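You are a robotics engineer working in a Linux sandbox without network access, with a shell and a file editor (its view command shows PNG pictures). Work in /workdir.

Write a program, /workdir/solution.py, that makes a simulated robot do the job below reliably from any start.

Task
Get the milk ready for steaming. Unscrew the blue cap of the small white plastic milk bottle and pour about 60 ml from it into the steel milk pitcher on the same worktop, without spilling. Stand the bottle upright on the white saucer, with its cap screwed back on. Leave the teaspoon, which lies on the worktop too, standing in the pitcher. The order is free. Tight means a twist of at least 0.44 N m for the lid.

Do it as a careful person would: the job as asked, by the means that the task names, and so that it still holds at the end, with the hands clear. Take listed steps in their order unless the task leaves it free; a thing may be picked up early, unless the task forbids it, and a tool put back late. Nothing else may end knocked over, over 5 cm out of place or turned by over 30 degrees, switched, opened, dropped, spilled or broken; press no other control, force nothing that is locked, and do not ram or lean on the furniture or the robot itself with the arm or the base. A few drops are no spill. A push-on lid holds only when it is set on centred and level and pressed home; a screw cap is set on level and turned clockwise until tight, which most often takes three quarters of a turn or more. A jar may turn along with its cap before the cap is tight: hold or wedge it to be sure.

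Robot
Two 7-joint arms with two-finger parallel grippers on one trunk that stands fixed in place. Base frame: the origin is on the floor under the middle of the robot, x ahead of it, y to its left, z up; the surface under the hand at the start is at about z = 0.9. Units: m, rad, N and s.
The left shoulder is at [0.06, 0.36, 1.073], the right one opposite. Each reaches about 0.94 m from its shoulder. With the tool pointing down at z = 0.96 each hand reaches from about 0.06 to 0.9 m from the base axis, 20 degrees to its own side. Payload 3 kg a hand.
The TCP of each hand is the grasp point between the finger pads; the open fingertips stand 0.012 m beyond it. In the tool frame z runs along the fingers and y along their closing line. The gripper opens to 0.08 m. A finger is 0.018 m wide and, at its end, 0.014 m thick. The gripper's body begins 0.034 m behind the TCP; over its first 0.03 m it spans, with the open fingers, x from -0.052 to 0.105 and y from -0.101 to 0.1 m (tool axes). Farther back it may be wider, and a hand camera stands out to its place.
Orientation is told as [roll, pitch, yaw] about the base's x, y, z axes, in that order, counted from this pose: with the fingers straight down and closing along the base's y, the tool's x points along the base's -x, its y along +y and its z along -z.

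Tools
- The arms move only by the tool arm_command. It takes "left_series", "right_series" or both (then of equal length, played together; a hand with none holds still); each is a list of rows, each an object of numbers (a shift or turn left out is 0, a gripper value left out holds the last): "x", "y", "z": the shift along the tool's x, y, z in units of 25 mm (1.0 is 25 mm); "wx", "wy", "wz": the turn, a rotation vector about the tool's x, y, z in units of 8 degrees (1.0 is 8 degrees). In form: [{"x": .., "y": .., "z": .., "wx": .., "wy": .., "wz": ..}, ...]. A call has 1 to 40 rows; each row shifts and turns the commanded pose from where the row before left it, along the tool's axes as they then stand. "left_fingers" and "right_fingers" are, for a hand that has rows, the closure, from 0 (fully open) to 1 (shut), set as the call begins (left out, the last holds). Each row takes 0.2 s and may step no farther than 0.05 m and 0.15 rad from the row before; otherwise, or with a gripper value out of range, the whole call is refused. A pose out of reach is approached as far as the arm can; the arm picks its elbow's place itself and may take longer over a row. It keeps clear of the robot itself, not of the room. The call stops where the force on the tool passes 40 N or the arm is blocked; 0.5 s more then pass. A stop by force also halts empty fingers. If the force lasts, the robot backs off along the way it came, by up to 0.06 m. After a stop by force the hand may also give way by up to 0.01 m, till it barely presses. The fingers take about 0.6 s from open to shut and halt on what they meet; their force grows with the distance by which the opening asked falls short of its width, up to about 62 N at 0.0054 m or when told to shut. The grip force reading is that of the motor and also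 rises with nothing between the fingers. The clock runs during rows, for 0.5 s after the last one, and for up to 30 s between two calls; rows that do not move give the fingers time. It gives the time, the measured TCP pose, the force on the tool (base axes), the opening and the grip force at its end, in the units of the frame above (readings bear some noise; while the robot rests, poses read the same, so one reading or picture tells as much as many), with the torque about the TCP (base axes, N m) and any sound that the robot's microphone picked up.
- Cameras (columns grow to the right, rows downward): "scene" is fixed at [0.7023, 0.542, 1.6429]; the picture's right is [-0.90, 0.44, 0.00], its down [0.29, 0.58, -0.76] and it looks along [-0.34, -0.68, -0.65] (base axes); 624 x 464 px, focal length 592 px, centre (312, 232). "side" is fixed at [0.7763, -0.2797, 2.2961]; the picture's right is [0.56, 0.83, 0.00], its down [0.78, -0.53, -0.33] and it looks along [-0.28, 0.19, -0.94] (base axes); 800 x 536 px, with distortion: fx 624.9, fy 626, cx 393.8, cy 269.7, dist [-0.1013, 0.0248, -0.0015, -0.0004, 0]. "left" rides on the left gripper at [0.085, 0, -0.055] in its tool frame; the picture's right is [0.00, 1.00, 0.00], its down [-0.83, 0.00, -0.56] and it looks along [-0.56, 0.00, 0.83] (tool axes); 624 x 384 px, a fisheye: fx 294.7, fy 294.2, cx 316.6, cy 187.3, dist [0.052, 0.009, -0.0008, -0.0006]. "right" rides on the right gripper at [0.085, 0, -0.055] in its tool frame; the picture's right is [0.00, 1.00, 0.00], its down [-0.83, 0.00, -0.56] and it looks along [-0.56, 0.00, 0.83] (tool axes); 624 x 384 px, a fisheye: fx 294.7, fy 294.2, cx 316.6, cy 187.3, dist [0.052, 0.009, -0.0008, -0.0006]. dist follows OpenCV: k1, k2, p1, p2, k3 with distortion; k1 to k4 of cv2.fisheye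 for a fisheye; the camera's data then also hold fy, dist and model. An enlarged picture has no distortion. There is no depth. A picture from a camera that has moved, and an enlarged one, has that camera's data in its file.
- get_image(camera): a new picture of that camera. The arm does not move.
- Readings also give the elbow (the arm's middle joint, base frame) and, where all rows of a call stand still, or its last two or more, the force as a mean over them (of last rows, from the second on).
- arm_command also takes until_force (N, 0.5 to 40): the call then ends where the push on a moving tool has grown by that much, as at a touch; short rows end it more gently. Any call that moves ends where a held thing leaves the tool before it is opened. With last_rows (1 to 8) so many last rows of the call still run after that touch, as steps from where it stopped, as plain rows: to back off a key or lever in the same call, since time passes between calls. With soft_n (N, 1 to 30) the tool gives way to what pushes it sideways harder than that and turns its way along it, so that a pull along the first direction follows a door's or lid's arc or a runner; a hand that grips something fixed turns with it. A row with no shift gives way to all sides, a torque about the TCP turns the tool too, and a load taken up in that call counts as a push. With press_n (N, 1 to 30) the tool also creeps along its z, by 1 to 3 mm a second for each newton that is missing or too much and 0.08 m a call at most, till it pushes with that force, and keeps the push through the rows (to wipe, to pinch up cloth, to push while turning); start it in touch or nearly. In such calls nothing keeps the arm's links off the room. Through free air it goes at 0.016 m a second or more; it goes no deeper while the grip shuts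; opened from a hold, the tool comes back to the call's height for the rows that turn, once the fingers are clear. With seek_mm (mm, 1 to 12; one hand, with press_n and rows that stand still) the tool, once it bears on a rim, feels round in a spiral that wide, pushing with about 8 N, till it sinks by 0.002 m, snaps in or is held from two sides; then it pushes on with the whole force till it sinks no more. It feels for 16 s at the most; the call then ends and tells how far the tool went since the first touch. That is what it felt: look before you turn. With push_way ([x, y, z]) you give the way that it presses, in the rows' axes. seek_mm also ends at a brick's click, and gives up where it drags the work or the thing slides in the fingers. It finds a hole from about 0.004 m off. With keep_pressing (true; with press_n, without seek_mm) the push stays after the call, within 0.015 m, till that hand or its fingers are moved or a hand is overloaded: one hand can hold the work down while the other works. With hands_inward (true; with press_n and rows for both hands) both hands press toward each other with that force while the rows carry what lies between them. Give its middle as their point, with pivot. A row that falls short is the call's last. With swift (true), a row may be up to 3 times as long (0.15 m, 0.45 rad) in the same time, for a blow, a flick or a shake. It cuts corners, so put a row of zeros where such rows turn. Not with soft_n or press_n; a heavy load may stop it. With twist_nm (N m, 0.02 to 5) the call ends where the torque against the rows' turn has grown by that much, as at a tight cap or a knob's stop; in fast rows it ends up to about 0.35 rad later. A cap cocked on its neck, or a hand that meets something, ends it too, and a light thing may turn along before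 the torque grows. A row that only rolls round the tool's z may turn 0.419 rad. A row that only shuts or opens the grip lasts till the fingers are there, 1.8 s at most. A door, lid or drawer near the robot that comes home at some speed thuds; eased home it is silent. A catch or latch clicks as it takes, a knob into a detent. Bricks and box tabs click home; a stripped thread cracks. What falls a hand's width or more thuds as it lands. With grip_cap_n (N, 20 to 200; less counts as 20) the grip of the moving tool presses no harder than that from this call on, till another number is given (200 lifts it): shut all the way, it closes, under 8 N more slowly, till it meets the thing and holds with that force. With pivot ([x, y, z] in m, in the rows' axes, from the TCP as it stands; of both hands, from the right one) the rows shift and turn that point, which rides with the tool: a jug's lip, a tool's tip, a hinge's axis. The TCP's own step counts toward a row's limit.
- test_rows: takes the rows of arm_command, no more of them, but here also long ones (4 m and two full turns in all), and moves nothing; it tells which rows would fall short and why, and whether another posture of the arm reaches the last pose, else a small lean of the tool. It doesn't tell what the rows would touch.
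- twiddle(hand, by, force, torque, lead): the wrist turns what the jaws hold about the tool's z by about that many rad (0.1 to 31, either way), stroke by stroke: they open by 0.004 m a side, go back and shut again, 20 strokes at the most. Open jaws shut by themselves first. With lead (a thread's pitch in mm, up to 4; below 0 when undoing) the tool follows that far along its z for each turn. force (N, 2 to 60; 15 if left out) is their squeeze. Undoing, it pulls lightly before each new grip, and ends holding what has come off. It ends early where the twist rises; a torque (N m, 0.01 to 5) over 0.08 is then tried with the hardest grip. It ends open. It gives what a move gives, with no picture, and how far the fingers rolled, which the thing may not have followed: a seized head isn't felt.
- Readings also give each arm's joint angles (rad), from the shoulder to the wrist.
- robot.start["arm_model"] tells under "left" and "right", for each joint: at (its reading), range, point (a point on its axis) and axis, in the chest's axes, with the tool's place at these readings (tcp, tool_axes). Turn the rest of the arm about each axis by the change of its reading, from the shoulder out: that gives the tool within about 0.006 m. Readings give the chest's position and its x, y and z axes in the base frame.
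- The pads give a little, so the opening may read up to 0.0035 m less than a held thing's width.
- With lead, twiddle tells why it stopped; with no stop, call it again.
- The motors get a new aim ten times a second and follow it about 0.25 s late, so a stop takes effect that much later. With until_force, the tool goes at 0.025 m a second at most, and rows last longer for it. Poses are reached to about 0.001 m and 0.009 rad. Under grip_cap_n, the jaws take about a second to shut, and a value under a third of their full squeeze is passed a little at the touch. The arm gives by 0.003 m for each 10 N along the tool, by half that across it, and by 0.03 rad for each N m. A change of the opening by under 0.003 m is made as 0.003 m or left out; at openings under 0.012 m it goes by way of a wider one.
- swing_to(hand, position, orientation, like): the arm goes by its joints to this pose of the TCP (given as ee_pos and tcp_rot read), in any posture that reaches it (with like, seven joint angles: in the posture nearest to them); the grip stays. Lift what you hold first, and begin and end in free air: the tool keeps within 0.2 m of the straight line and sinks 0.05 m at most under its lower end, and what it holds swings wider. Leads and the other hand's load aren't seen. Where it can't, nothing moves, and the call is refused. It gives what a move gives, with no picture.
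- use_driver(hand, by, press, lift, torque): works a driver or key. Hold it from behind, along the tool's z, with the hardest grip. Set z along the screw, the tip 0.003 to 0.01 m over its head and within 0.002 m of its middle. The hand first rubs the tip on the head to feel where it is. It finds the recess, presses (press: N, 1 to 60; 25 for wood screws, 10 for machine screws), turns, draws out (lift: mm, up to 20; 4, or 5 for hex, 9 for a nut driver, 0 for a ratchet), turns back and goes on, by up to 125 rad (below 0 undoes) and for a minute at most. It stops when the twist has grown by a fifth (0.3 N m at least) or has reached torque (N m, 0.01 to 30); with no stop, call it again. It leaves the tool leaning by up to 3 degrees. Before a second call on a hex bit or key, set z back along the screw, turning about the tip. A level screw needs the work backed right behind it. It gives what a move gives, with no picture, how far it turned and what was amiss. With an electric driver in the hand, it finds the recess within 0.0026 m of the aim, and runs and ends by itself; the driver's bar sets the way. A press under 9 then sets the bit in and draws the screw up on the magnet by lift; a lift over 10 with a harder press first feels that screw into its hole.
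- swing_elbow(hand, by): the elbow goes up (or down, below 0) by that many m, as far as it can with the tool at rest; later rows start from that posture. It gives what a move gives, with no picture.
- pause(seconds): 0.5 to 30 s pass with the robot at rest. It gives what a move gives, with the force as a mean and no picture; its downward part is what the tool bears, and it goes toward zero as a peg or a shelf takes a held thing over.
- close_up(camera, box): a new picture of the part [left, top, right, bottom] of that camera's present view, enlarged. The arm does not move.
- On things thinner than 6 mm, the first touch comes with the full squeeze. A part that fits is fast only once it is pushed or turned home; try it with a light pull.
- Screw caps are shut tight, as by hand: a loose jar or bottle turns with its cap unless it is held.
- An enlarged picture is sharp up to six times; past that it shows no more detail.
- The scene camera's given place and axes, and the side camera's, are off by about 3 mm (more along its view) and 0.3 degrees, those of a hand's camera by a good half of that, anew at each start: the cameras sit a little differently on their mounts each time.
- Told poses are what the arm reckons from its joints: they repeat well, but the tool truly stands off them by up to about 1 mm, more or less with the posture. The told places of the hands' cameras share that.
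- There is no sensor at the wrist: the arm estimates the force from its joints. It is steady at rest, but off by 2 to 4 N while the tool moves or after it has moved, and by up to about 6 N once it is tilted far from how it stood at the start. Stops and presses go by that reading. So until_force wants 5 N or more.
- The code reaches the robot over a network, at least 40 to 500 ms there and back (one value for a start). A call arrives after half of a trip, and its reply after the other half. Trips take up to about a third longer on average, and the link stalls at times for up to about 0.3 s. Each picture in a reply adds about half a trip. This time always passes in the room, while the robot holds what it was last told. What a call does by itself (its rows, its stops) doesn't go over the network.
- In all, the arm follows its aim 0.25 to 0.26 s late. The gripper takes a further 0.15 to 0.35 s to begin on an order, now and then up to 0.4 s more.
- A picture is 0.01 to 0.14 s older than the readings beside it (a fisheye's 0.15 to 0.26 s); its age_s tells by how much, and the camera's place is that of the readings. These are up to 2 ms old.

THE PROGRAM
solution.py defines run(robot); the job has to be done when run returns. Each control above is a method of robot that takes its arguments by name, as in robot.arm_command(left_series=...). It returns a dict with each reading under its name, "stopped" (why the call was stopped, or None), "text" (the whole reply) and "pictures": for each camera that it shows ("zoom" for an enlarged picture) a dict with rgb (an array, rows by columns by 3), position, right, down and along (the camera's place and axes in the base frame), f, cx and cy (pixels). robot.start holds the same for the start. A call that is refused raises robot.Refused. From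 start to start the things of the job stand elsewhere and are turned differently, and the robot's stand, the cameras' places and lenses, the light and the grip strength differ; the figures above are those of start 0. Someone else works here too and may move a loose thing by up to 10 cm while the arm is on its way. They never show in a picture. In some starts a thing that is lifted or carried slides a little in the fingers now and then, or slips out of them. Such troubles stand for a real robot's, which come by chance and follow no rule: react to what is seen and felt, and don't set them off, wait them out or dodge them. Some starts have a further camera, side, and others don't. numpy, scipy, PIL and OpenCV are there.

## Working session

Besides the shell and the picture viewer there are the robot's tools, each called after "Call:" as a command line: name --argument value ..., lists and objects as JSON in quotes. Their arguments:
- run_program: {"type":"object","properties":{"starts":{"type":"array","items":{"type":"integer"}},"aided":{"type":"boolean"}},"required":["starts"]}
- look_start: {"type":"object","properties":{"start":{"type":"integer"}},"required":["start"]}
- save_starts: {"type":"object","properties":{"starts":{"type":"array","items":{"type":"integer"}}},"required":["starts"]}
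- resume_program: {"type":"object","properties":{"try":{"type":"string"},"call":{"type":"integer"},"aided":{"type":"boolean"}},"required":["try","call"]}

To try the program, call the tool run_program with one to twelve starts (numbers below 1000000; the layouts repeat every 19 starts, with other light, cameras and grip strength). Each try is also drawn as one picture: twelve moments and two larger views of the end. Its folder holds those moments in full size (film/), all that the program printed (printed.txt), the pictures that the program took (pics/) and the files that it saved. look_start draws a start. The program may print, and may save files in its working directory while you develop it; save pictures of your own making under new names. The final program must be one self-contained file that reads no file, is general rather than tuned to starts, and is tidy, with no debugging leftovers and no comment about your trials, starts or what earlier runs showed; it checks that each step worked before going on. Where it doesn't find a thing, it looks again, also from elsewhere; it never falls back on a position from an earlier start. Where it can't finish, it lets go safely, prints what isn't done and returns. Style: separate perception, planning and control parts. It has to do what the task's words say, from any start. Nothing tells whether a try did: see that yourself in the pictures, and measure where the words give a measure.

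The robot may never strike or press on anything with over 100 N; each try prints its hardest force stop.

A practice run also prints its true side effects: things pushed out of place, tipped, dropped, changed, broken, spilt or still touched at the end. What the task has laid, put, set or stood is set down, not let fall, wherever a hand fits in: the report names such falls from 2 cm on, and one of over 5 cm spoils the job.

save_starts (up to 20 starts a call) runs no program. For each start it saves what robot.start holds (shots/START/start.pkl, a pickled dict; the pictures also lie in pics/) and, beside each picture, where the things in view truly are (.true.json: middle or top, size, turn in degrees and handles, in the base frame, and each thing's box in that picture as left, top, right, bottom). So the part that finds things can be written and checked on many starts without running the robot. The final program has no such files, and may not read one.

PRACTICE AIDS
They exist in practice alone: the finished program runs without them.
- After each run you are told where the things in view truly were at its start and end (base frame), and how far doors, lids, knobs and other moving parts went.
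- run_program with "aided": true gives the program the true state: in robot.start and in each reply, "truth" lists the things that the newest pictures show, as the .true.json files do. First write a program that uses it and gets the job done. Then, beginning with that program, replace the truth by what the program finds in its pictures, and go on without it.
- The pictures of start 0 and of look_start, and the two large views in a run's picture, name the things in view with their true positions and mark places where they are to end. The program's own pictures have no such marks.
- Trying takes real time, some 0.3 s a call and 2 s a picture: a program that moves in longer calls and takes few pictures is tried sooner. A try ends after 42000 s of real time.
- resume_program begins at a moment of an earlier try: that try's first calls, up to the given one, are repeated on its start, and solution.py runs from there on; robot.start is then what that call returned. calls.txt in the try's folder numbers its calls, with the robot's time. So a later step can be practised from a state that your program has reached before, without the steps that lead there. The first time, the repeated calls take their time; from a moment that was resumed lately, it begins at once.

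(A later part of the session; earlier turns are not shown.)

```bash
cd /workdir/dev; ls; wc -l s_*.py; cat s_a.py
```

```text
bak1
bak2
bak3
build.sh
common.py
e1.py
e2.py
e2r.py
e3b.py
e3r.py
e4r.py
e5r.py
el.py
f1.py
f2.py
f3.py
f4.py
f5.py
geo.py
jt.py
jt2.py
jt3.py
k1.py
k2.py
kin0.py
lg.sh
lib0.py
mock.py
mont.py
moved.py
mp.py
names.py
out
s_a.py
s_b.py
s_c.py
s_d.py
s_e.py
s_f.py
second.py
slides.py
sp1.py
sp2.py
sp3.py
sv.py
t0.py
t1.py
t10.py
t11.py
t12.py
t13.py
t14.py
t15.py
t16.py
t17.py
t18.py
t19.py
t2.py
t20.py
t21.py
t22.py
t23.py
t24.py
t25.py
t26.py
t3.py
t4.py
t5.py
t6.py
t7.py
t8.py
t9.py
v1.py
v2.py
v3.py
v4.py
vol.py
wrap.py
x1.py
x2.py
  114 s_a.py
  175 s_b.py
  283 s_c.py
  456 s_d.py
  140 s_e.py
  590 s_f.py
 1758 total
"""Get the milk ready for steaming.

The left hand lifts the bottle by its cap and the right hand takes its body. The left hand unscrews
the cap and watches the level in the pitcher while the right hand pours. The cap is screwed on again,
the bottle is stood on the saucer and the teaspoon is stood in the pitcher.

Parts: geometry, perception (pictures to places), planning (places to poses), control (poses to
motion) and the job, which strings them together. Units are m, rad, N and ml, in the base frame.
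"""
import itertools

import cv2
import numpy as np
from scipy.optimize import least_squares
from scipy.spatial.distance import cdist
from scipy.spatial.transform import Rotation

# ======================================================================================= geometry

X, Y, Z = np.eye(3)
DOWN = np.diag([-1.0, 1.0, -1.0])
HANDS = ('left', 'right')
TABLE = 0.9
CAMERA = np.array([0.085, 0, -0.055])


def unit(vector):
    return vector / np.linalg.norm(vector)


def level(angle):
    """The horizontal unit vector (or vectors) at this bearing."""
    return np.stack([np.cos(angle), np.sin(angle), np.zeros_like(angle, dtype=float)], -1)


def bearing(vector):
    return np.arctan2(vector[1], vector[0])


def wrap(angle):
    return (angle + np.pi) % (2 * np.pi) - np.pi


def turn(axis, angle):
    return Rotation.from_rotvec(np.asarray(axis, float) * angle).as_matrix()


def at_height(point, z):
    return np.array([point[0], point[1], z])


def apart(first, second):
    """The distance between two points as seen from above."""
    return np.hypot(first[0] - second[0], first[1] - second[1])


def pose_at(position, heading=0.0, pitch=0.0, roll=0.0):
    """A tool pose as six numbers that can be blended: position, heading and tilt.

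    With no tilt the fingers point down and the camera looks along the heading; pitch swings the
    fingers that way too."""
    return np.r_[position, heading, roll, -pitch]


def axes_of(pose):
    return turn(Z, pose[3]) @ turn([pose[4], pose[5], 0], 1.0) @ DOWN


def pose_of(position, axes, heading_near):
    _, _, z, w = Rotation.from_matrix(axes @ DOWN).as_quat()
    heading = heading_near + wrap(2 * np.arctan2(z, w) - heading_near)
    return np.r_[position, heading, Rotation.from_matrix(turn(Z, -heading) @ axes @ DOWN).as_rotvec()[:2]]


def shifted(pose, shift):
    return pose + np.r_[shift, 0, 0, 0]


def to_base(pose, local):
    return pose[:3] + local @ axes_of(pose).T


def to_tool(pose, point):
    return (point - pose[:3]) @ axes_of(pose)


def steps_between(first, second, stride, swing):
    change = second - first
    angle = abs(change[3]) + np.linalg.norm(change[4:])
    return max(1, int(np.ceil(max(np.linalg.norm(change[:3]) / stride, angle / swing))))


def balls_at(pose, balls):
    """Balls (x, y, z, radius) that ride with the tool, in the base frame."""
    return np.c_[to_base(pose, balls[:, :3]), balls[:, 3]]


def other(hand):
    return HANDS[hand == 'left']


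def finger_balls(gap):
    return np.array([(0, side * (gap / 2 + out), z, radius) for side in (1, -1)
                     for out, z, radius in ((0.007, 0.004, 0.011), (0.009, -0.008, 0.012),
                                            (0.016, -0.02, 0.012), (0.02, -0.031, 0.012))])


HAND_BALLS = np.array(
    [(0, y, -0.056, 0.025) for y in np.linspace(-0.08, 0.08, 7)]
    + [(0, y, -0.088, 0.033) for y in np.linspace(-0.072, 0.072, 5)]
    + [(-0.035, 0, -0.07, 0.026), (0.055, 0, -0.09, 0.015), (0.092, 0, -0.066, 0.026),
       (0, 0.06, -0.125, 0.04), (0, -0.06, -0.125, 0.04), (0, 0, -0.14, 0.05), (0, 0, -0.2, 0.055)])
```

```bash
cd /workdir/dev; cat s_d.py
```

```text
# ======================================================================================= planning

CAP_GRASP, SAUCER_FLOOR, PITCHER_FLOOR = 0.1535, 0.008, 0.005
CRUISE, CARRY = 1.16, 1.19
# The height of a hand while the thing in it rests on the worktop.
RESTING = {'bottle': TABLE + CAP_GRASP, 'spoon': TABLE + 0.016}
TARGET_ML = 60
TILTS = np.radians(np.arange(20, 91, 2.5))
NO_LOAD = np.zeros((0, 4))
PARK = {'left': pose_at([0.38, 0.48, 1.4]), 'right': pose_at([0.42, -0.55, 1.37])}
# Where the bottle's lip is while both hands work on it, and the right hand's pose for that.
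MEETING = np.array([0.52, 0.0455, 1.242])
STATION = pose_at(MEETING - [0, 0.0055, 0.092], np.pi / 2, np.pi / 2)
# The right hand comes from afar, so that its elbow stays up and its shoulder keeps clear of its stops.
WAY_IN = [pose_at([0.66, -0.2, 1.26], 0.8), shifted(STATION, -0.09 * Y)]
STAND_BY = pose_at([0.52, 0.14, 1.36])
ASIDE = pose_at([0.52, -0.48, 1.38], 1.0, np.pi / 2)
SWEEP = [np.array([x, y, TABLE, 0]) for x in (0.4, 0.62, 0.84) for y in (0.17, -0.05, -0.27)]
SURVEY = [{'left': pose_at([x, 0.12, z], heading, pitch), 'right': pose_at([x, -0.22, z], -heading, pitch)}
          for x, z, heading, pitch in ((0.42, 1.27, 0, -0.35), (0.48, 1.28, 1.0, -0.2), (0.56, 1.24, 0, -0.25),
                                       (0.64, 1.25, -1.4, -0.3), (0.72, 1.19, 0, 0))]
# Pinches of the spoon: how far from its middle, then the hand's heading, pitch, roll and skew in degrees.
# To stand the spoon, the hand has to lean well back over its end; to carry it, any pinch will do.
PINCHES = {'square': ([-0.032], [180], [-35, -42, -28], [0], [0]),
           'stand': ([-0.032], [180], [-35, -42, -28], [0], [0, 12, -12, 24, -24]),
           'carry': ([-0.02, -0.005, 0.01], [0, 180], [0, 15, -15, 30, -30, 42, -42], [0, 10, -10, 20, -20],
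                     [0, 20, -20, 40, -40])}
BOTTLE_BALLS = [(-0.006, 0.025), (-0.022, 0.028), (-0.05, 0.039), (-0.075, 0.039), (-0.1, 0.039), (-0.128, 0.045)]
LOAD_BALLS = {'bottle': BOTTLE_BALLS, 'body': BOTTLE_BALLS, 'cap': [(-0.008, 0.024)],
              'spoon': [(0.013, 0.015), (0.03, 0.015), (0.05, 0.007), (0.065, 0.007), (0.08, 0.007)]}


class Hold:
    """How a hand holds the bottle (by its cap), the bottle's body, the cap or the spoon.

    Each has its z axis up when it is upright, and its origin at the cap's top, the bottle's lip or
    the spoon's tip."""

    def __init__(self, name, pose, axes, origin):
        self.name, self.axes, self.origin = name, axes_of(pose).T @ axes, to_tool(pose, origin)
        self.balls = np.array([np.r_[self.origin + z * self.axes[:, 2], radius] for z, radius in LOAD_BALLS[name]])

    def place(self, pose):
        """The thing's axes and origin with the hand at this pose."""
        return axes_of(pose) @ self.axes, to_base(pose, self.origin)

    def pose_for(self, origin, heading, tilt=0.0, spin=0.0):
        """The hand's pose that puts the thing there, with its top tilted toward the heading."""
        axes = turn(Z, heading) @ turn(Y, tilt) @ turn(Z, spin) @ self.axes.T
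        return pose_of(origin - axes @ self.origin, axes, heading)


BODY_HOLD = Hold('body', STATION, turn(Z, np.pi / 2), MEETING)


def cylinders_of(name, place):
    """Upright cylinders (x, y, radius, top) that cover a thing."""
    parts = {'bottle': [(0, 0.037, 0.125), (0, 0.023, CAP_TOP)],
             'lying bottle': [(along, 0.04, 2 * BOTTLE_RADIUS) for along in (-0.05, -0.005, 0.04)],
             'saucer': [(0, SAUCER_RADIUS, 0.018)],
             'cap': [(0, CAP_RADIUS, CAP_HEIGHT)],
             'pitcher': [(0, 0.042, 0.05), (0, 0.035, RIM_HEIGHT), (0.028, 0.012, RIM_HEIGHT),
                         (-0.046, 0.011, 0.095), (-0.066, 0.011, 0.09)],
             'spoon': [(along, 0.016, 0.014) for along in np.linspace(-0.056, 0.056, 5)]}[name]
    return [np.r_[(place[:3] + along * level(place[3]))[:2], radius, place[2] + top]
            for along, radius, top in parts]


class Room:
    """What is known of the worktop: where the things on it are, and how much room there is."""

    def __init__(self, places, bare, open_space):
        self.places, self.bare, self.open_space = places, bare, open_space

    def clearance(self, balls, ignore=()):
        """The least distance from the balls to the things."""
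        x, y, radius, top = np.array([part for name, place in self.places.items() if name not in ignore
                                      for part in cylinders_of(name, place)] + [(0, 0, 0, 0)]).T
        sideways = np.maximum(np.hypot(balls[:, :1] - x, balls[:, 1:2] - y) - radius, 0)
        return (np.hypot(sideways, np.maximum(balls[:, 2:3] - top, 0)) - balls[:, 3:]).min()

    def crowding(self, balls):
        """A cost for coming near the clutter, whose height isn't known."""
        gap = self.open_space[WORKTOP.cells(balls)] - balls[:, 3]
        low = np.clip((1.26 - (balls[:, 2] - balls[:, 3])) / 0.12, 0, 1)
        return 12 * np.max(low * np.clip(1 - gap / 0.07, 0, None) ** 2)

    def free_spots(self, radius):
        """Bare spots in front of the robot with this much room around them."""
        spots = np.array(list(itertools.product(np.arange(0.42, 0.71, 0.04), np.arange(-0.24, 0.17, 0.04), [TABLE])))
        return [spot for spot in spots if self.bare[WORKTOP.cells(spot)] > radius
                and self.clearance(np.r_[spot, radius][None]) > 0]


class Arm:
    """The kinematics of one arm, which follows a path with as little motion of its joints as it can."""

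    def __init__(self, start, hand):
        model, chest = start['arm_model'][hand], np.array(start['chest axes']).T
        self.at = np.array(model['at'])
        self.low, self.high = np.array(model['range']).T
        self.points = np.array(model['point']) @ chest.T + start['chest position']
        self.spindles = np.array([unit(chest @ axis) for axis in model['axis']])
        self.tcp = chest @ model['tcp'] + start['chest position']
        self.axes = Rotation.from_matrix(chest @ np.array(model['tool_axes']).T).as_matrix()
        self.shoulder = self.points[0]
        self.side = 1 if hand == 'left' else -1

    def forward(self, joints):
        turns = Rotation.from_rotvec(self.spindles * (joints - self.at)[:, None]).as_matrix()
        rotation, offset, points, spindles = np.eye(3), np.zeros(3), np.empty((7, 3)), np.empty((7, 3))
        for i in range(7):
            points[i], spindles[i] = rotation @ self.points[i] + offset, rotation @ self.spindles[i]
            rotation = rotation @ turns[i]
            offset = points[i] - rotation @ self.points[i]
        return rotation @ self.tcp + offset, rotation @ self.axes, points, spindles

    def inverse(self, pose, joints):
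        """The joints near these that reach the pose; None if there are none."""
        goal = axes_of(pose)
        for _ in range(12):
            tcp, axes, points, spindles = self.forward(joints)
            error = np.r_[pose[:3] - tcp, 0.3 * Rotation.from_matrix(goal @ axes.T).as_rotvec()]
            if np.linalg.norm(error) < 0.001:
                return joints
            jacobian = np.vstack([np.cross(spindles, tcp - points).T, 0.3 * spindles.T])
            step = jacobian.T @ np.linalg.solve(jacobian @ jacobian.T + 2e-4 * np.eye(6), error)
            joints = np.clip(joints + step * min(1, 0.4 / np.abs(step).max()), self.low + 0.05, self.high - 0.05)
        return None

    def forearm(self, joints):
        """Balls that cover the arm from the elbow to the wrist."""
        points = self.forward(joints)[2]
        return np.c_[np.linspace(points[3], points[5], 6), np.full(6, 0.065)]

    def elbow_sag(self, joints):
        """How much higher the elbow could be with the hand where it is."""
        elbow, wrist = self.forward(joints)[2][[3, 5]] - self.shoulder
        axis = unit(wrist)
        out = elbow - (elbow @ axis) * axis
        return np.linalg.norm(out) * np.hypot(*axis[:2]) - out[2]

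    def trace(self, joints, poses):
        """How strained the arm gets along these poses, and balls that cover its forearm on the way."""
        strain, balls = 0, []
        for pose in poses:
            joints = self.inverse(pose, joints)
            if joints is None:
                return None
            margin = min((joints - self.low).min(), (self.high - joints).min(), joints[3] - 0.4)
            strain = max(strain, 3 * max(0, 1 - margin / 0.4) ** 2)
            balls.append(self.forearm(joints))
        return strain, np.vstack(balls)

    def wound(self, pose):
        """The same pose, with its heading counted so that the wrist can turn to it."""
        middle = bearing(pose[:3] - self.shoulder) - self.side * np.pi / 4
        return np.r_[pose[:3], middle + wrap(pose[3] - middle), pose[4:]]

    def stretch(self, pose):
        along = axes_of(pose)[:, 2]
        way = pose[:3] - 0.207 * along - self.shoulder
        return np.linalg.norm(way - 0.088 * unit(way - (way @ along) * along))

    def drawn_in(self, pose):
        """The pose, moved toward the shoulder as far as it takes to reach it with ease."""
        while self.stretch(pose) > 0.7 and apart(pose, self.shoulder) > 0.3:
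            pose = shifted(pose, 0.005 * level(bearing(self.shoulder - pose[:3])))
        return pose

    def route(self, start, goal, height):
        """Poses that lead from one pose to another: up to this height, across and down."""
        if apart(start, goal) < 0.03 and np.abs(goal - start)[3:].max() < 0.3:
            return [goal]
        ends = [self.drawn_in(np.r_[at_height(pose, max(pose[2], height)), pose[3:]]) for pose in (start, goal)]
        return [ends[0]] * int(start[2] < height - 0.01) + [ends[1]] * int(goal[2] < height - 0.01) + [goal]


def densely(poses, stride=0.04, swing=0.2):
    return [poses[0]] + [pose for first, second in zip(poses, poses[1:])
                         for pose in np.linspace(first, second, steps_between(first, second, stride, swing) + 1)[1:]]


def without_repeats(poses):
    """The poses, less those that hardly differ from the next."""
    return [first for first, second in zip(poses, poses[1:])
            if np.abs((second - first) * [1, 1, 1, 0.1, 0.1, 0.1]).max() > 0.006] + poses[-1:]


class Option:
    """One way to do a step: the poses that a hand goes through, and what speaks against it."""

    def __init__(self, hand, poses, cost, load=NO_LOAD, gap=0.08, ignore=(), height=CRUISE, **details):
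        self.hand, self.poses, self.cost = hand, poses, cost
        self.load, self.gap, self.ignore, self.height = load, gap, ignore, height
        self.route = None
        self.__dict__.update(details)

    def balls(self, poses):
        own = np.vstack([HAND_BALLS, NO_LOAD if self.gap is None else finger_balls(self.gap), self.load])
        return np.vstack([balls_at(pose, own) for pose in poses])

    def follow(self, before, after):
        """Carries the poses along with a thing that has moved from one place to another."""
        swing = wrap(after[3] - before[3])
        self.poses = [np.r_[after[:3] + turn(Z, swing) @ (pose[:3] - before[:3]), pose[3] + swing, pose[4:]]
                      for pose in self.poses]

    def adapt(self, before, after):
        """Changes the poses so that a thing that has slid from one hold to another still gets there."""
        for i, pose in enumerate(self.poses):
            axes, origin = before.place(pose)
            self.poses[i] = pose_of(origin - axes @ after.axes.T @ after.origin, axes @ after.axes.T, pose[3])


def least_gap(first, second):
    return (cdist(first[:, :3], second[:, :3]) - first[:, 3:] - second[:, 3]).min(initial=np.inf)


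class Planner:
    """Lists the ways to do each step, and ranks them."""

    def __init__(self, start):
        self.arms = {hand: Arm(start, hand) for hand in HANDS}
        self.room = None

    def rough_cost(self, option, avoid):
        """The cost of an option as far as the hand's own poses tell it; infinite if it can't be done."""
        arm = self.arms[option.hand]
        if max(arm.stretch(pose) for pose in option.poses) > 0.716:
            return np.inf
        balls = option.balls(densely(option.poses, 0.025))
        gap = min(self.room.clearance(balls, option.ignore), least_gap(balls, avoid) - 0.025)
        return option.cost + 6 * max(0, 1 - gap / 0.025) ** 2 + self.room.crowding(balls) if gap > 0.002 else np.inf

    def rank(self, options, state, avoid, enough=12):
        """The options that the arms can carry out from their present (pose, joints), best first.

        `avoid` holds, for each hand, the balls that it has to keep clear of."""
        rough = [(self.rough_cost(option, avoid[option.hand]), option) for option in options]
        ranked = []
        for least, option in sorted(rough, key=lambda entry: entry[0]):
            if least == np.inf or len(ranked) >= enough and least > min(each.cost for each in ranked):
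                break
            arm, (pose, joints) = self.arms[option.hand], state[option.hand]
            if np.abs(option.poses[0] - pose)[3] > 0.01:
                unwind = arm.wound(option.poses[0]) - option.poses[0]
                option.poses = [each + unwind for each in option.poses]
            option.route = arm.route(pose, option.poses[0], option.height)
            path = densely([pose] + option.route + option.poses[1:])[1:]
            traced = arm.trace(joints, path)
            if traced is not None:
                strain, forearm = traced
                balls = np.vstack([option.balls(path), forearm])
                if least_gap(balls, avoid[option.hand]) > 0.01 and least_gap(forearm, avoid[option.hand]) > 0.03:
                    option.cost = least + 0.5 * self.room.crowding(balls) + strain
                    ranked.append(option)
        return sorted(ranked, key=lambda option: option.cost)

    def facing(self, hand, point):
        return bearing(point[:3] - self.arms[hand].shoulder)

    def swept(self, option, joints):
        """Balls that cover an arm during an option, with room enough for it not to drop its elbow."""
        traced = self.arms[option.hand].trace(joints, densely(option.poses))
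        return np.vstack([option.balls(option.poses), traced[1] + [0, 0, 0, 0.055] if traced else NO_LOAD])

    def carries(self, option, start, hold):
        """Routes to an option's first pose, the better the less far the held thing could fall on the way.

        They lead across to a turning point, up or down there, and on."""
        goal, floor, routes = option.poses[0], RESTING[hold.name], [option.route]
        side = level(bearing(goal - start) + np.pi / 2)
        for lift, share, bow in itertools.product((0.028, 0.045, 0.13), (0, 0.25, 0.5, 0.75, 1), (0, 0.12, -0.12)):
            first, last = [np.r_[at_height(pose, max(pose[2], floor + lift)), pose[3:]] for pose in (start, goal)]
            via = shifted(start + share * (goal - start), bow * side)
            turning = [np.r_[at_height(via, end[2]), via[3], end[4:]] for end in (first, last)]
            routes.append([first, *turning, last, goal])
        for poses in map(without_repeats, routes):
            exposure = sum((apart(one, two) + abs(one[2] - two[2])) * (one[2] + two[2] - 2 * floor)
                           for one, two in zip([start] + poses, poses))
            yield Option(option.hand, poses, 40 * exposure + 0.1 * len(poses), hold.balls, 2 * CAP_RADIUS, ['saucer'])

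    def viewpoints(self, hand, place, load, attempt):
        """Poses from which a hand looks down at a place, from elsewhere at each attempt."""
        height = 1.2 + 0.07 * (attempt // 3)
        back, aside = ((0, 0), (0.03, 0.1), (0.03, -0.1), (0.12, 0), (-0.06, -0.1), (-0.06, 0.1))[attempt]
        for swing in np.radians([0, 30, -30, 60, -60]):
            heading = self.facing(hand, place) + swing
            position = at_height(place, height) + aside * level(heading + np.pi / 2) - back * level(heading)
            yield Option(hand, [self.arms[hand].drawn_in(pose_at(position, heading))], abs(swing), load,
                         ignore=list(self.room.places), height=height)

    def lookouts(self, hand, toward, sides, reaches, blockers):
        """Poses to the sides of a bearing from which a hand sees into the pitcher, past some balls."""
        pitcher = self.room.places['pitcher']
        for side, slope, reach in itertools.product(np.radians(np.arange(-sides, sides + 1, 15)), np.radians([52, 60]),
                                                    reaches):
            way = level(toward + side)
            eye = pitcher[:3] + 0.07 * Z + reach * (np.cos(slope) * way + np.sin(slope) * Z)
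            if least_gap(np.linspace(np.r_[eye, 0], np.r_[pitcher[:3] + RIM_HEIGHT * Z, 0.02], 12), blockers) > 0:
                pose = pose_at(np.zeros(3), bearing(-way), np.radians(68) - slope)
                spout = max(0, 1 - abs(wrap(bearing(-way) - pitcher[3])) / 1.0)
                cost = abs(abs(side) - 1.1) + spout + 4 * slope + 5 * reach
                yield Option(hand, [shifted(pose, eye - to_base(pose, CAMERA))], cost, gap=2 * CAP_RADIUS, height=1.28)

    # ---- the bottle, by its cap

    def cap_pitch(self, hand, *places):
        """The least pitch of the hand with which it reaches the cap at all these places, or None."""
        for pitch in 0, 0.25, 0.5:
            poses = [pose_at(at_height(place, place[2] + CAP_GRASP + 0.03), self.facing(hand, place), pitch)
                     for place in places]
            if max(self.arms[hand].stretch(pose) for pose in poses) < 0.707:
                return pitch
        return None

    def cap_grasps(self, hand, name, onward):
        """Grasps from above of the cap, which lies loose or sits on the bottle."""
        place = self.room.places[name]
        height, pitch = {'bottle': (CAP_GRASP, self.cap_pitch(hand, place, *onward) or 0), 'cap': (0.0135, 0)}[name]
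        for swing in np.radians([0, 25, -25, 50, -50, 80, -80, 110, -110]):
            grasp = pose_at(place[:3] + height * Z, self.facing(hand, place) + swing, pitch)
            hover = self.arms[hand].drawn_in(shifted(grasp, 0.09 * Z))
            yield Option(hand, [hover, shifted(grasp, 0.03 * Z), grasp], abs(swing), gap=0.07, ignore=[name])

    def offering(self, hold):
        """The way for the left hand to hold the bottle out to the right one."""
        pose = hold.pose_for(MEETING + (CAP_TOP - BOTTLE_HEIGHT) * Z, -np.pi / 2)
        return Option('left', [pose], 0, hold.balls, 2 * CAP_RADIUS, height=pose[2])

    def body_grasps(self):
        """Grasps from above, with the right hand, of the bottle that has fallen over."""
        place = self.room.places['lying bottle']
        lip = place[:3] + (BOTTLE_HEIGHT - CAP_TOP / 2) * level(place[3]) + BOTTLE_RADIUS * Z
        for spin in np.radians([0, 15, -15, 30, -30]):
            grasp = BODY_HOLD.pose_for(lip, place[3], np.pi / 2, spin)
            back = -axes_of(grasp)[:, 2]
            hover = self.arms['right'].drawn_in(shifted(grasp, 0.07 * back + 0.12 * Z))
            yield Option('right', [hover, shifted(grasp, 0.07 * back), grasp], 3 * abs(spin), ignore=['lying bottle'])

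    def settings(self, hand, hold, spots):
        """Ways to put what a hand holds down on one of the (spot, cost)."""
        height, tilt, swings = {'bottle': (CAP_TOP, 0, 60), 'cap': (CAP_HEIGHT, 0, 60),
                                'spoon': (SPOON_TIP[2], np.pi / 2, 180)}[hold.name]
        for (spot, cost), swing in itertools.product(spots, np.radians(np.arange(-swings, swings + 1, 30))):
            heading = self.facing(hand, spot) + swing
            place = np.r_[spot, heading + np.pi]
            end = hold.pose_for(spot + height * Z - SPOON_TIP[0] * np.sin(tilt) * level(heading), heading, tilt)
            hover = self.arms[hand].drawn_in(shifted(end, 0.035 * Z))
            total = cost + 0.5 * abs(wrap(end[3] - self.facing(hand, spot)))
            if hold.name == 'spoon':
                total += min(self.rough_cost(grasp, NO_LOAD) for grasp in self.spoon_grasps(place, 'square'))
            yield Option(hand, [hover, shifted(end, 0.018 * Z), end], total, hold.balls, 2 * CAP_RADIUS,
                         ['saucer'] * bool(spot[2] > TABLE), CARRY, place=place)

    def relay_spots(self, radius, goal):
        """Roomy spots that both hands reach, the nearer to a goal the better."""
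        spots = [(spot, 8 * apart(spot, goal) + 20 * max(0, 0.14 - self.room.clearance(np.r_[spot, 0][None])))
                 for spot in self.room.free_spots(radius)
                 if all(self.cap_pitch(hand, spot) == 0 for hand in HANDS)]
        return sorted(spots, key=lambda entry: entry[1])[:12]

    # ---- pouring

    def pour_pose(self, hold, heading, tilt):
        """The pose that tilts the bottle so far, with its lip as low over the pitcher as is safe."""
        pitcher = self.room.places['pitcher']
        ahead, _, up = (turn(Z, heading) @ turn(Y, tilt)).T
        mouth = pitcher[:3] + RIM_HEIGHT * Z - 0.013 * level(heading) - LIP_RADIUS * ahead
        walls = [ring(wall_radius(z) + 0.001, z) for z in np.arange(0.03, RIM_HEIGHT, 0.005)]
        handle = [(-x, y, 0.094) for x in np.arange(0.03, 0.078, 0.004) for y in (-0.008, 0, 0.008)]
        surface = pitcher[:3] + np.vstack(walls + [rim(-np.pi, np.pi, 120), handle]) @ turn(Z, pitcher[3]).T
        for rise in np.arange(0.016, 0.2, 0.001):
            way = surface - mouth - rise * Z
            height = way @ up + BOTTLE_HEIGHT
            radial = np.linalg.norm(np.cross(way, up), axis=1) - np.interp(height, *BOTTLE_PROFILE)
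            beyond = np.maximum(-height, height - BOTTLE_HEIGHT)
            if np.hypot(np.maximum(radial, 0), np.maximum(beyond, 0)).min() > 0.006:
                break
        return hold.pose_for(mouth + rise * Z, heading, tilt), rise

    def pours(self, hold):
        pitcher = self.room.places['pitcher']
        for swing in np.radians(np.arange(10, 121, 10)):
            heading = self.facing('right', pitcher) + swing
            poses, rises = zip(*[self.pour_pose(hold, heading, tilt) for tilt in np.radians([20, 40, 60, 85])])
            entry = hold.pose_for(at_height(hold.place(poses[0])[1], MEETING[2] - 0.02), heading, 0.15)
            stretch = max(self.arms['right'].stretch(pose) for pose in poses)
            cost = abs(swing - 1.0) + 200 * rises[2] + 20 * max(0, stretch - 0.55)
            yield Option('right', [entry, *poses], cost, gap=0.072, ignore=['spoon'], height=entry[2], heading=heading)

    # ---- the spoon

    def spoon_grasps(self, spoon, kind):
        """Pinches of the handle of a spoon that lies at this place."""
        for hand, along, *angles in itertools.product(HANDS, *PINCHES[kind]):
            flip, pitch, roll, skew = np.radians(angles)
            gap = 0.022 + 0.03 * abs(np.tan(skew))
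            grasp = pose_at(np.zeros(3), spoon[3] + flip + skew, pitch, roll)
            corners = itertools.product((-0.009, 0.009), (-gap / 2 - 0.014, gap / 2 + 0.014), [0.012])
            lift = 0.001 - to_base(grasp, np.array(list(corners)))[:, 2].min()
            pinch = to_base(grasp, np.array([0.009 * np.sign(pitch), 0, 0.012]))
            if pinch[2] + lift > spoon_height(along) - 0.002:
                continue
            middle = spoon[:3] + along * level(spoon[3])
            grasp = shifted(grasp, middle - at_height(pinch, -lift))
            if (balls_at(grasp, HAND_BALLS) @ [0, 0, 1, -1]).min() < TABLE + 0.002:
                continue
            tip = middle + (SPOON_TIP[0] - along) * level(spoon[3] + skew) + SPOON_TIP[2] * Z
            hold = Hold('spoon', grasp, turn(Z, spoon[3] + skew + np.pi) @ turn(Y, np.pi / 2), tip)
            hover = self.arms[hand].drawn_in(shifted(grasp, 0.14 * Z))
            cost = 8 * abs(skew) + 6 * abs(roll) + 2 * abs(angles[1] - PINCHES[kind][2][0]) / 57 + 10 * abs(along)
            swept = hold.balls[:2] * [1, 1, 1, 0.6] if skew else NO_LOAD
            yield Option(hand, [hover, shifted(grasp, 0.025 * Z), grasp], cost, swept, gap, ['spoon'], hold=hold)

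    def spoon_standings(self, hand, hold):
        """Ways to stand the held spoon on the pitcher's floor, leaning a little."""
        pitcher = self.room.places['pitcher']
        for swing in np.radians(np.arange(-180, 180, 20)):
            heading = self.facing(hand, pitcher) + swing
            end = hold.pose_for(pitcher[:3] + PITCHER_FLOOR * Z - 0.02 * level(heading), heading, np.radians(9))
            up = hold.place(end)[0][:, 2]
            yield Option(hand, [shifted(end, 0.125 * up), shifted(end, 0.015 * up), end], 0.3 * abs(swing),
                         gap=None, height=1.21, heading=heading)


def bottle_capacity(tilt):
    """The ml that stay in the bottle at this tilt."""
    heights = np.linspace(0, BOTTLE_HEIGHT, 200)
    radius = np.interp(heights, *BOTTLE_PROFILE) - 0.001
    cut = np.clip(((heights - BOTTLE_HEIGHT) / np.tan(tilt) + radius[-1]) / radius, -1, 1)
    return np.mean(radius ** 2 * (np.arccos(cut) - cut * np.sqrt(1 - cut ** 2))) * BOTTLE_HEIGHT * 1e6


class Dosing:
    """Steers the bottle's tilt so that the flow eases off as the pitcher fills."""

    def __init__(self, tilt, clock, poured):
        self.capacities = np.array([bottle_capacity(each) for each in TILTS])
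        self.tilt, self.clock, self.poured = tilt, clock, poured

    def update(self, clock, poured):
        """Takes a new reading and sets the next tilt. If the target will be met before the next
        reading, tells in how many seconds the bottle has to start tilting back."""
        cycle, gain = clock - self.clock, max(poured - self.poured, 0)
        self.clock, self.poured = clock, poured
        flow, missing = gain / cycle, TARGET_ML - poured
        wait = missing / max(flow, 0.1) - 0.3 * cycle
        if wait < cycle:
            return max(wait, 0)
        wanted = np.clip(missing / (2.5 * cycle), 2, 8)
        capacity = np.interp(self.tilt, TILTS, self.capacities) - np.clip(gain + 2.5 * (wanted - flow), -5, 20)
        self.tilt = min(np.interp(-capacity, -self.capacities, TILTS), self.tilt + np.radians(8))
        return None
```

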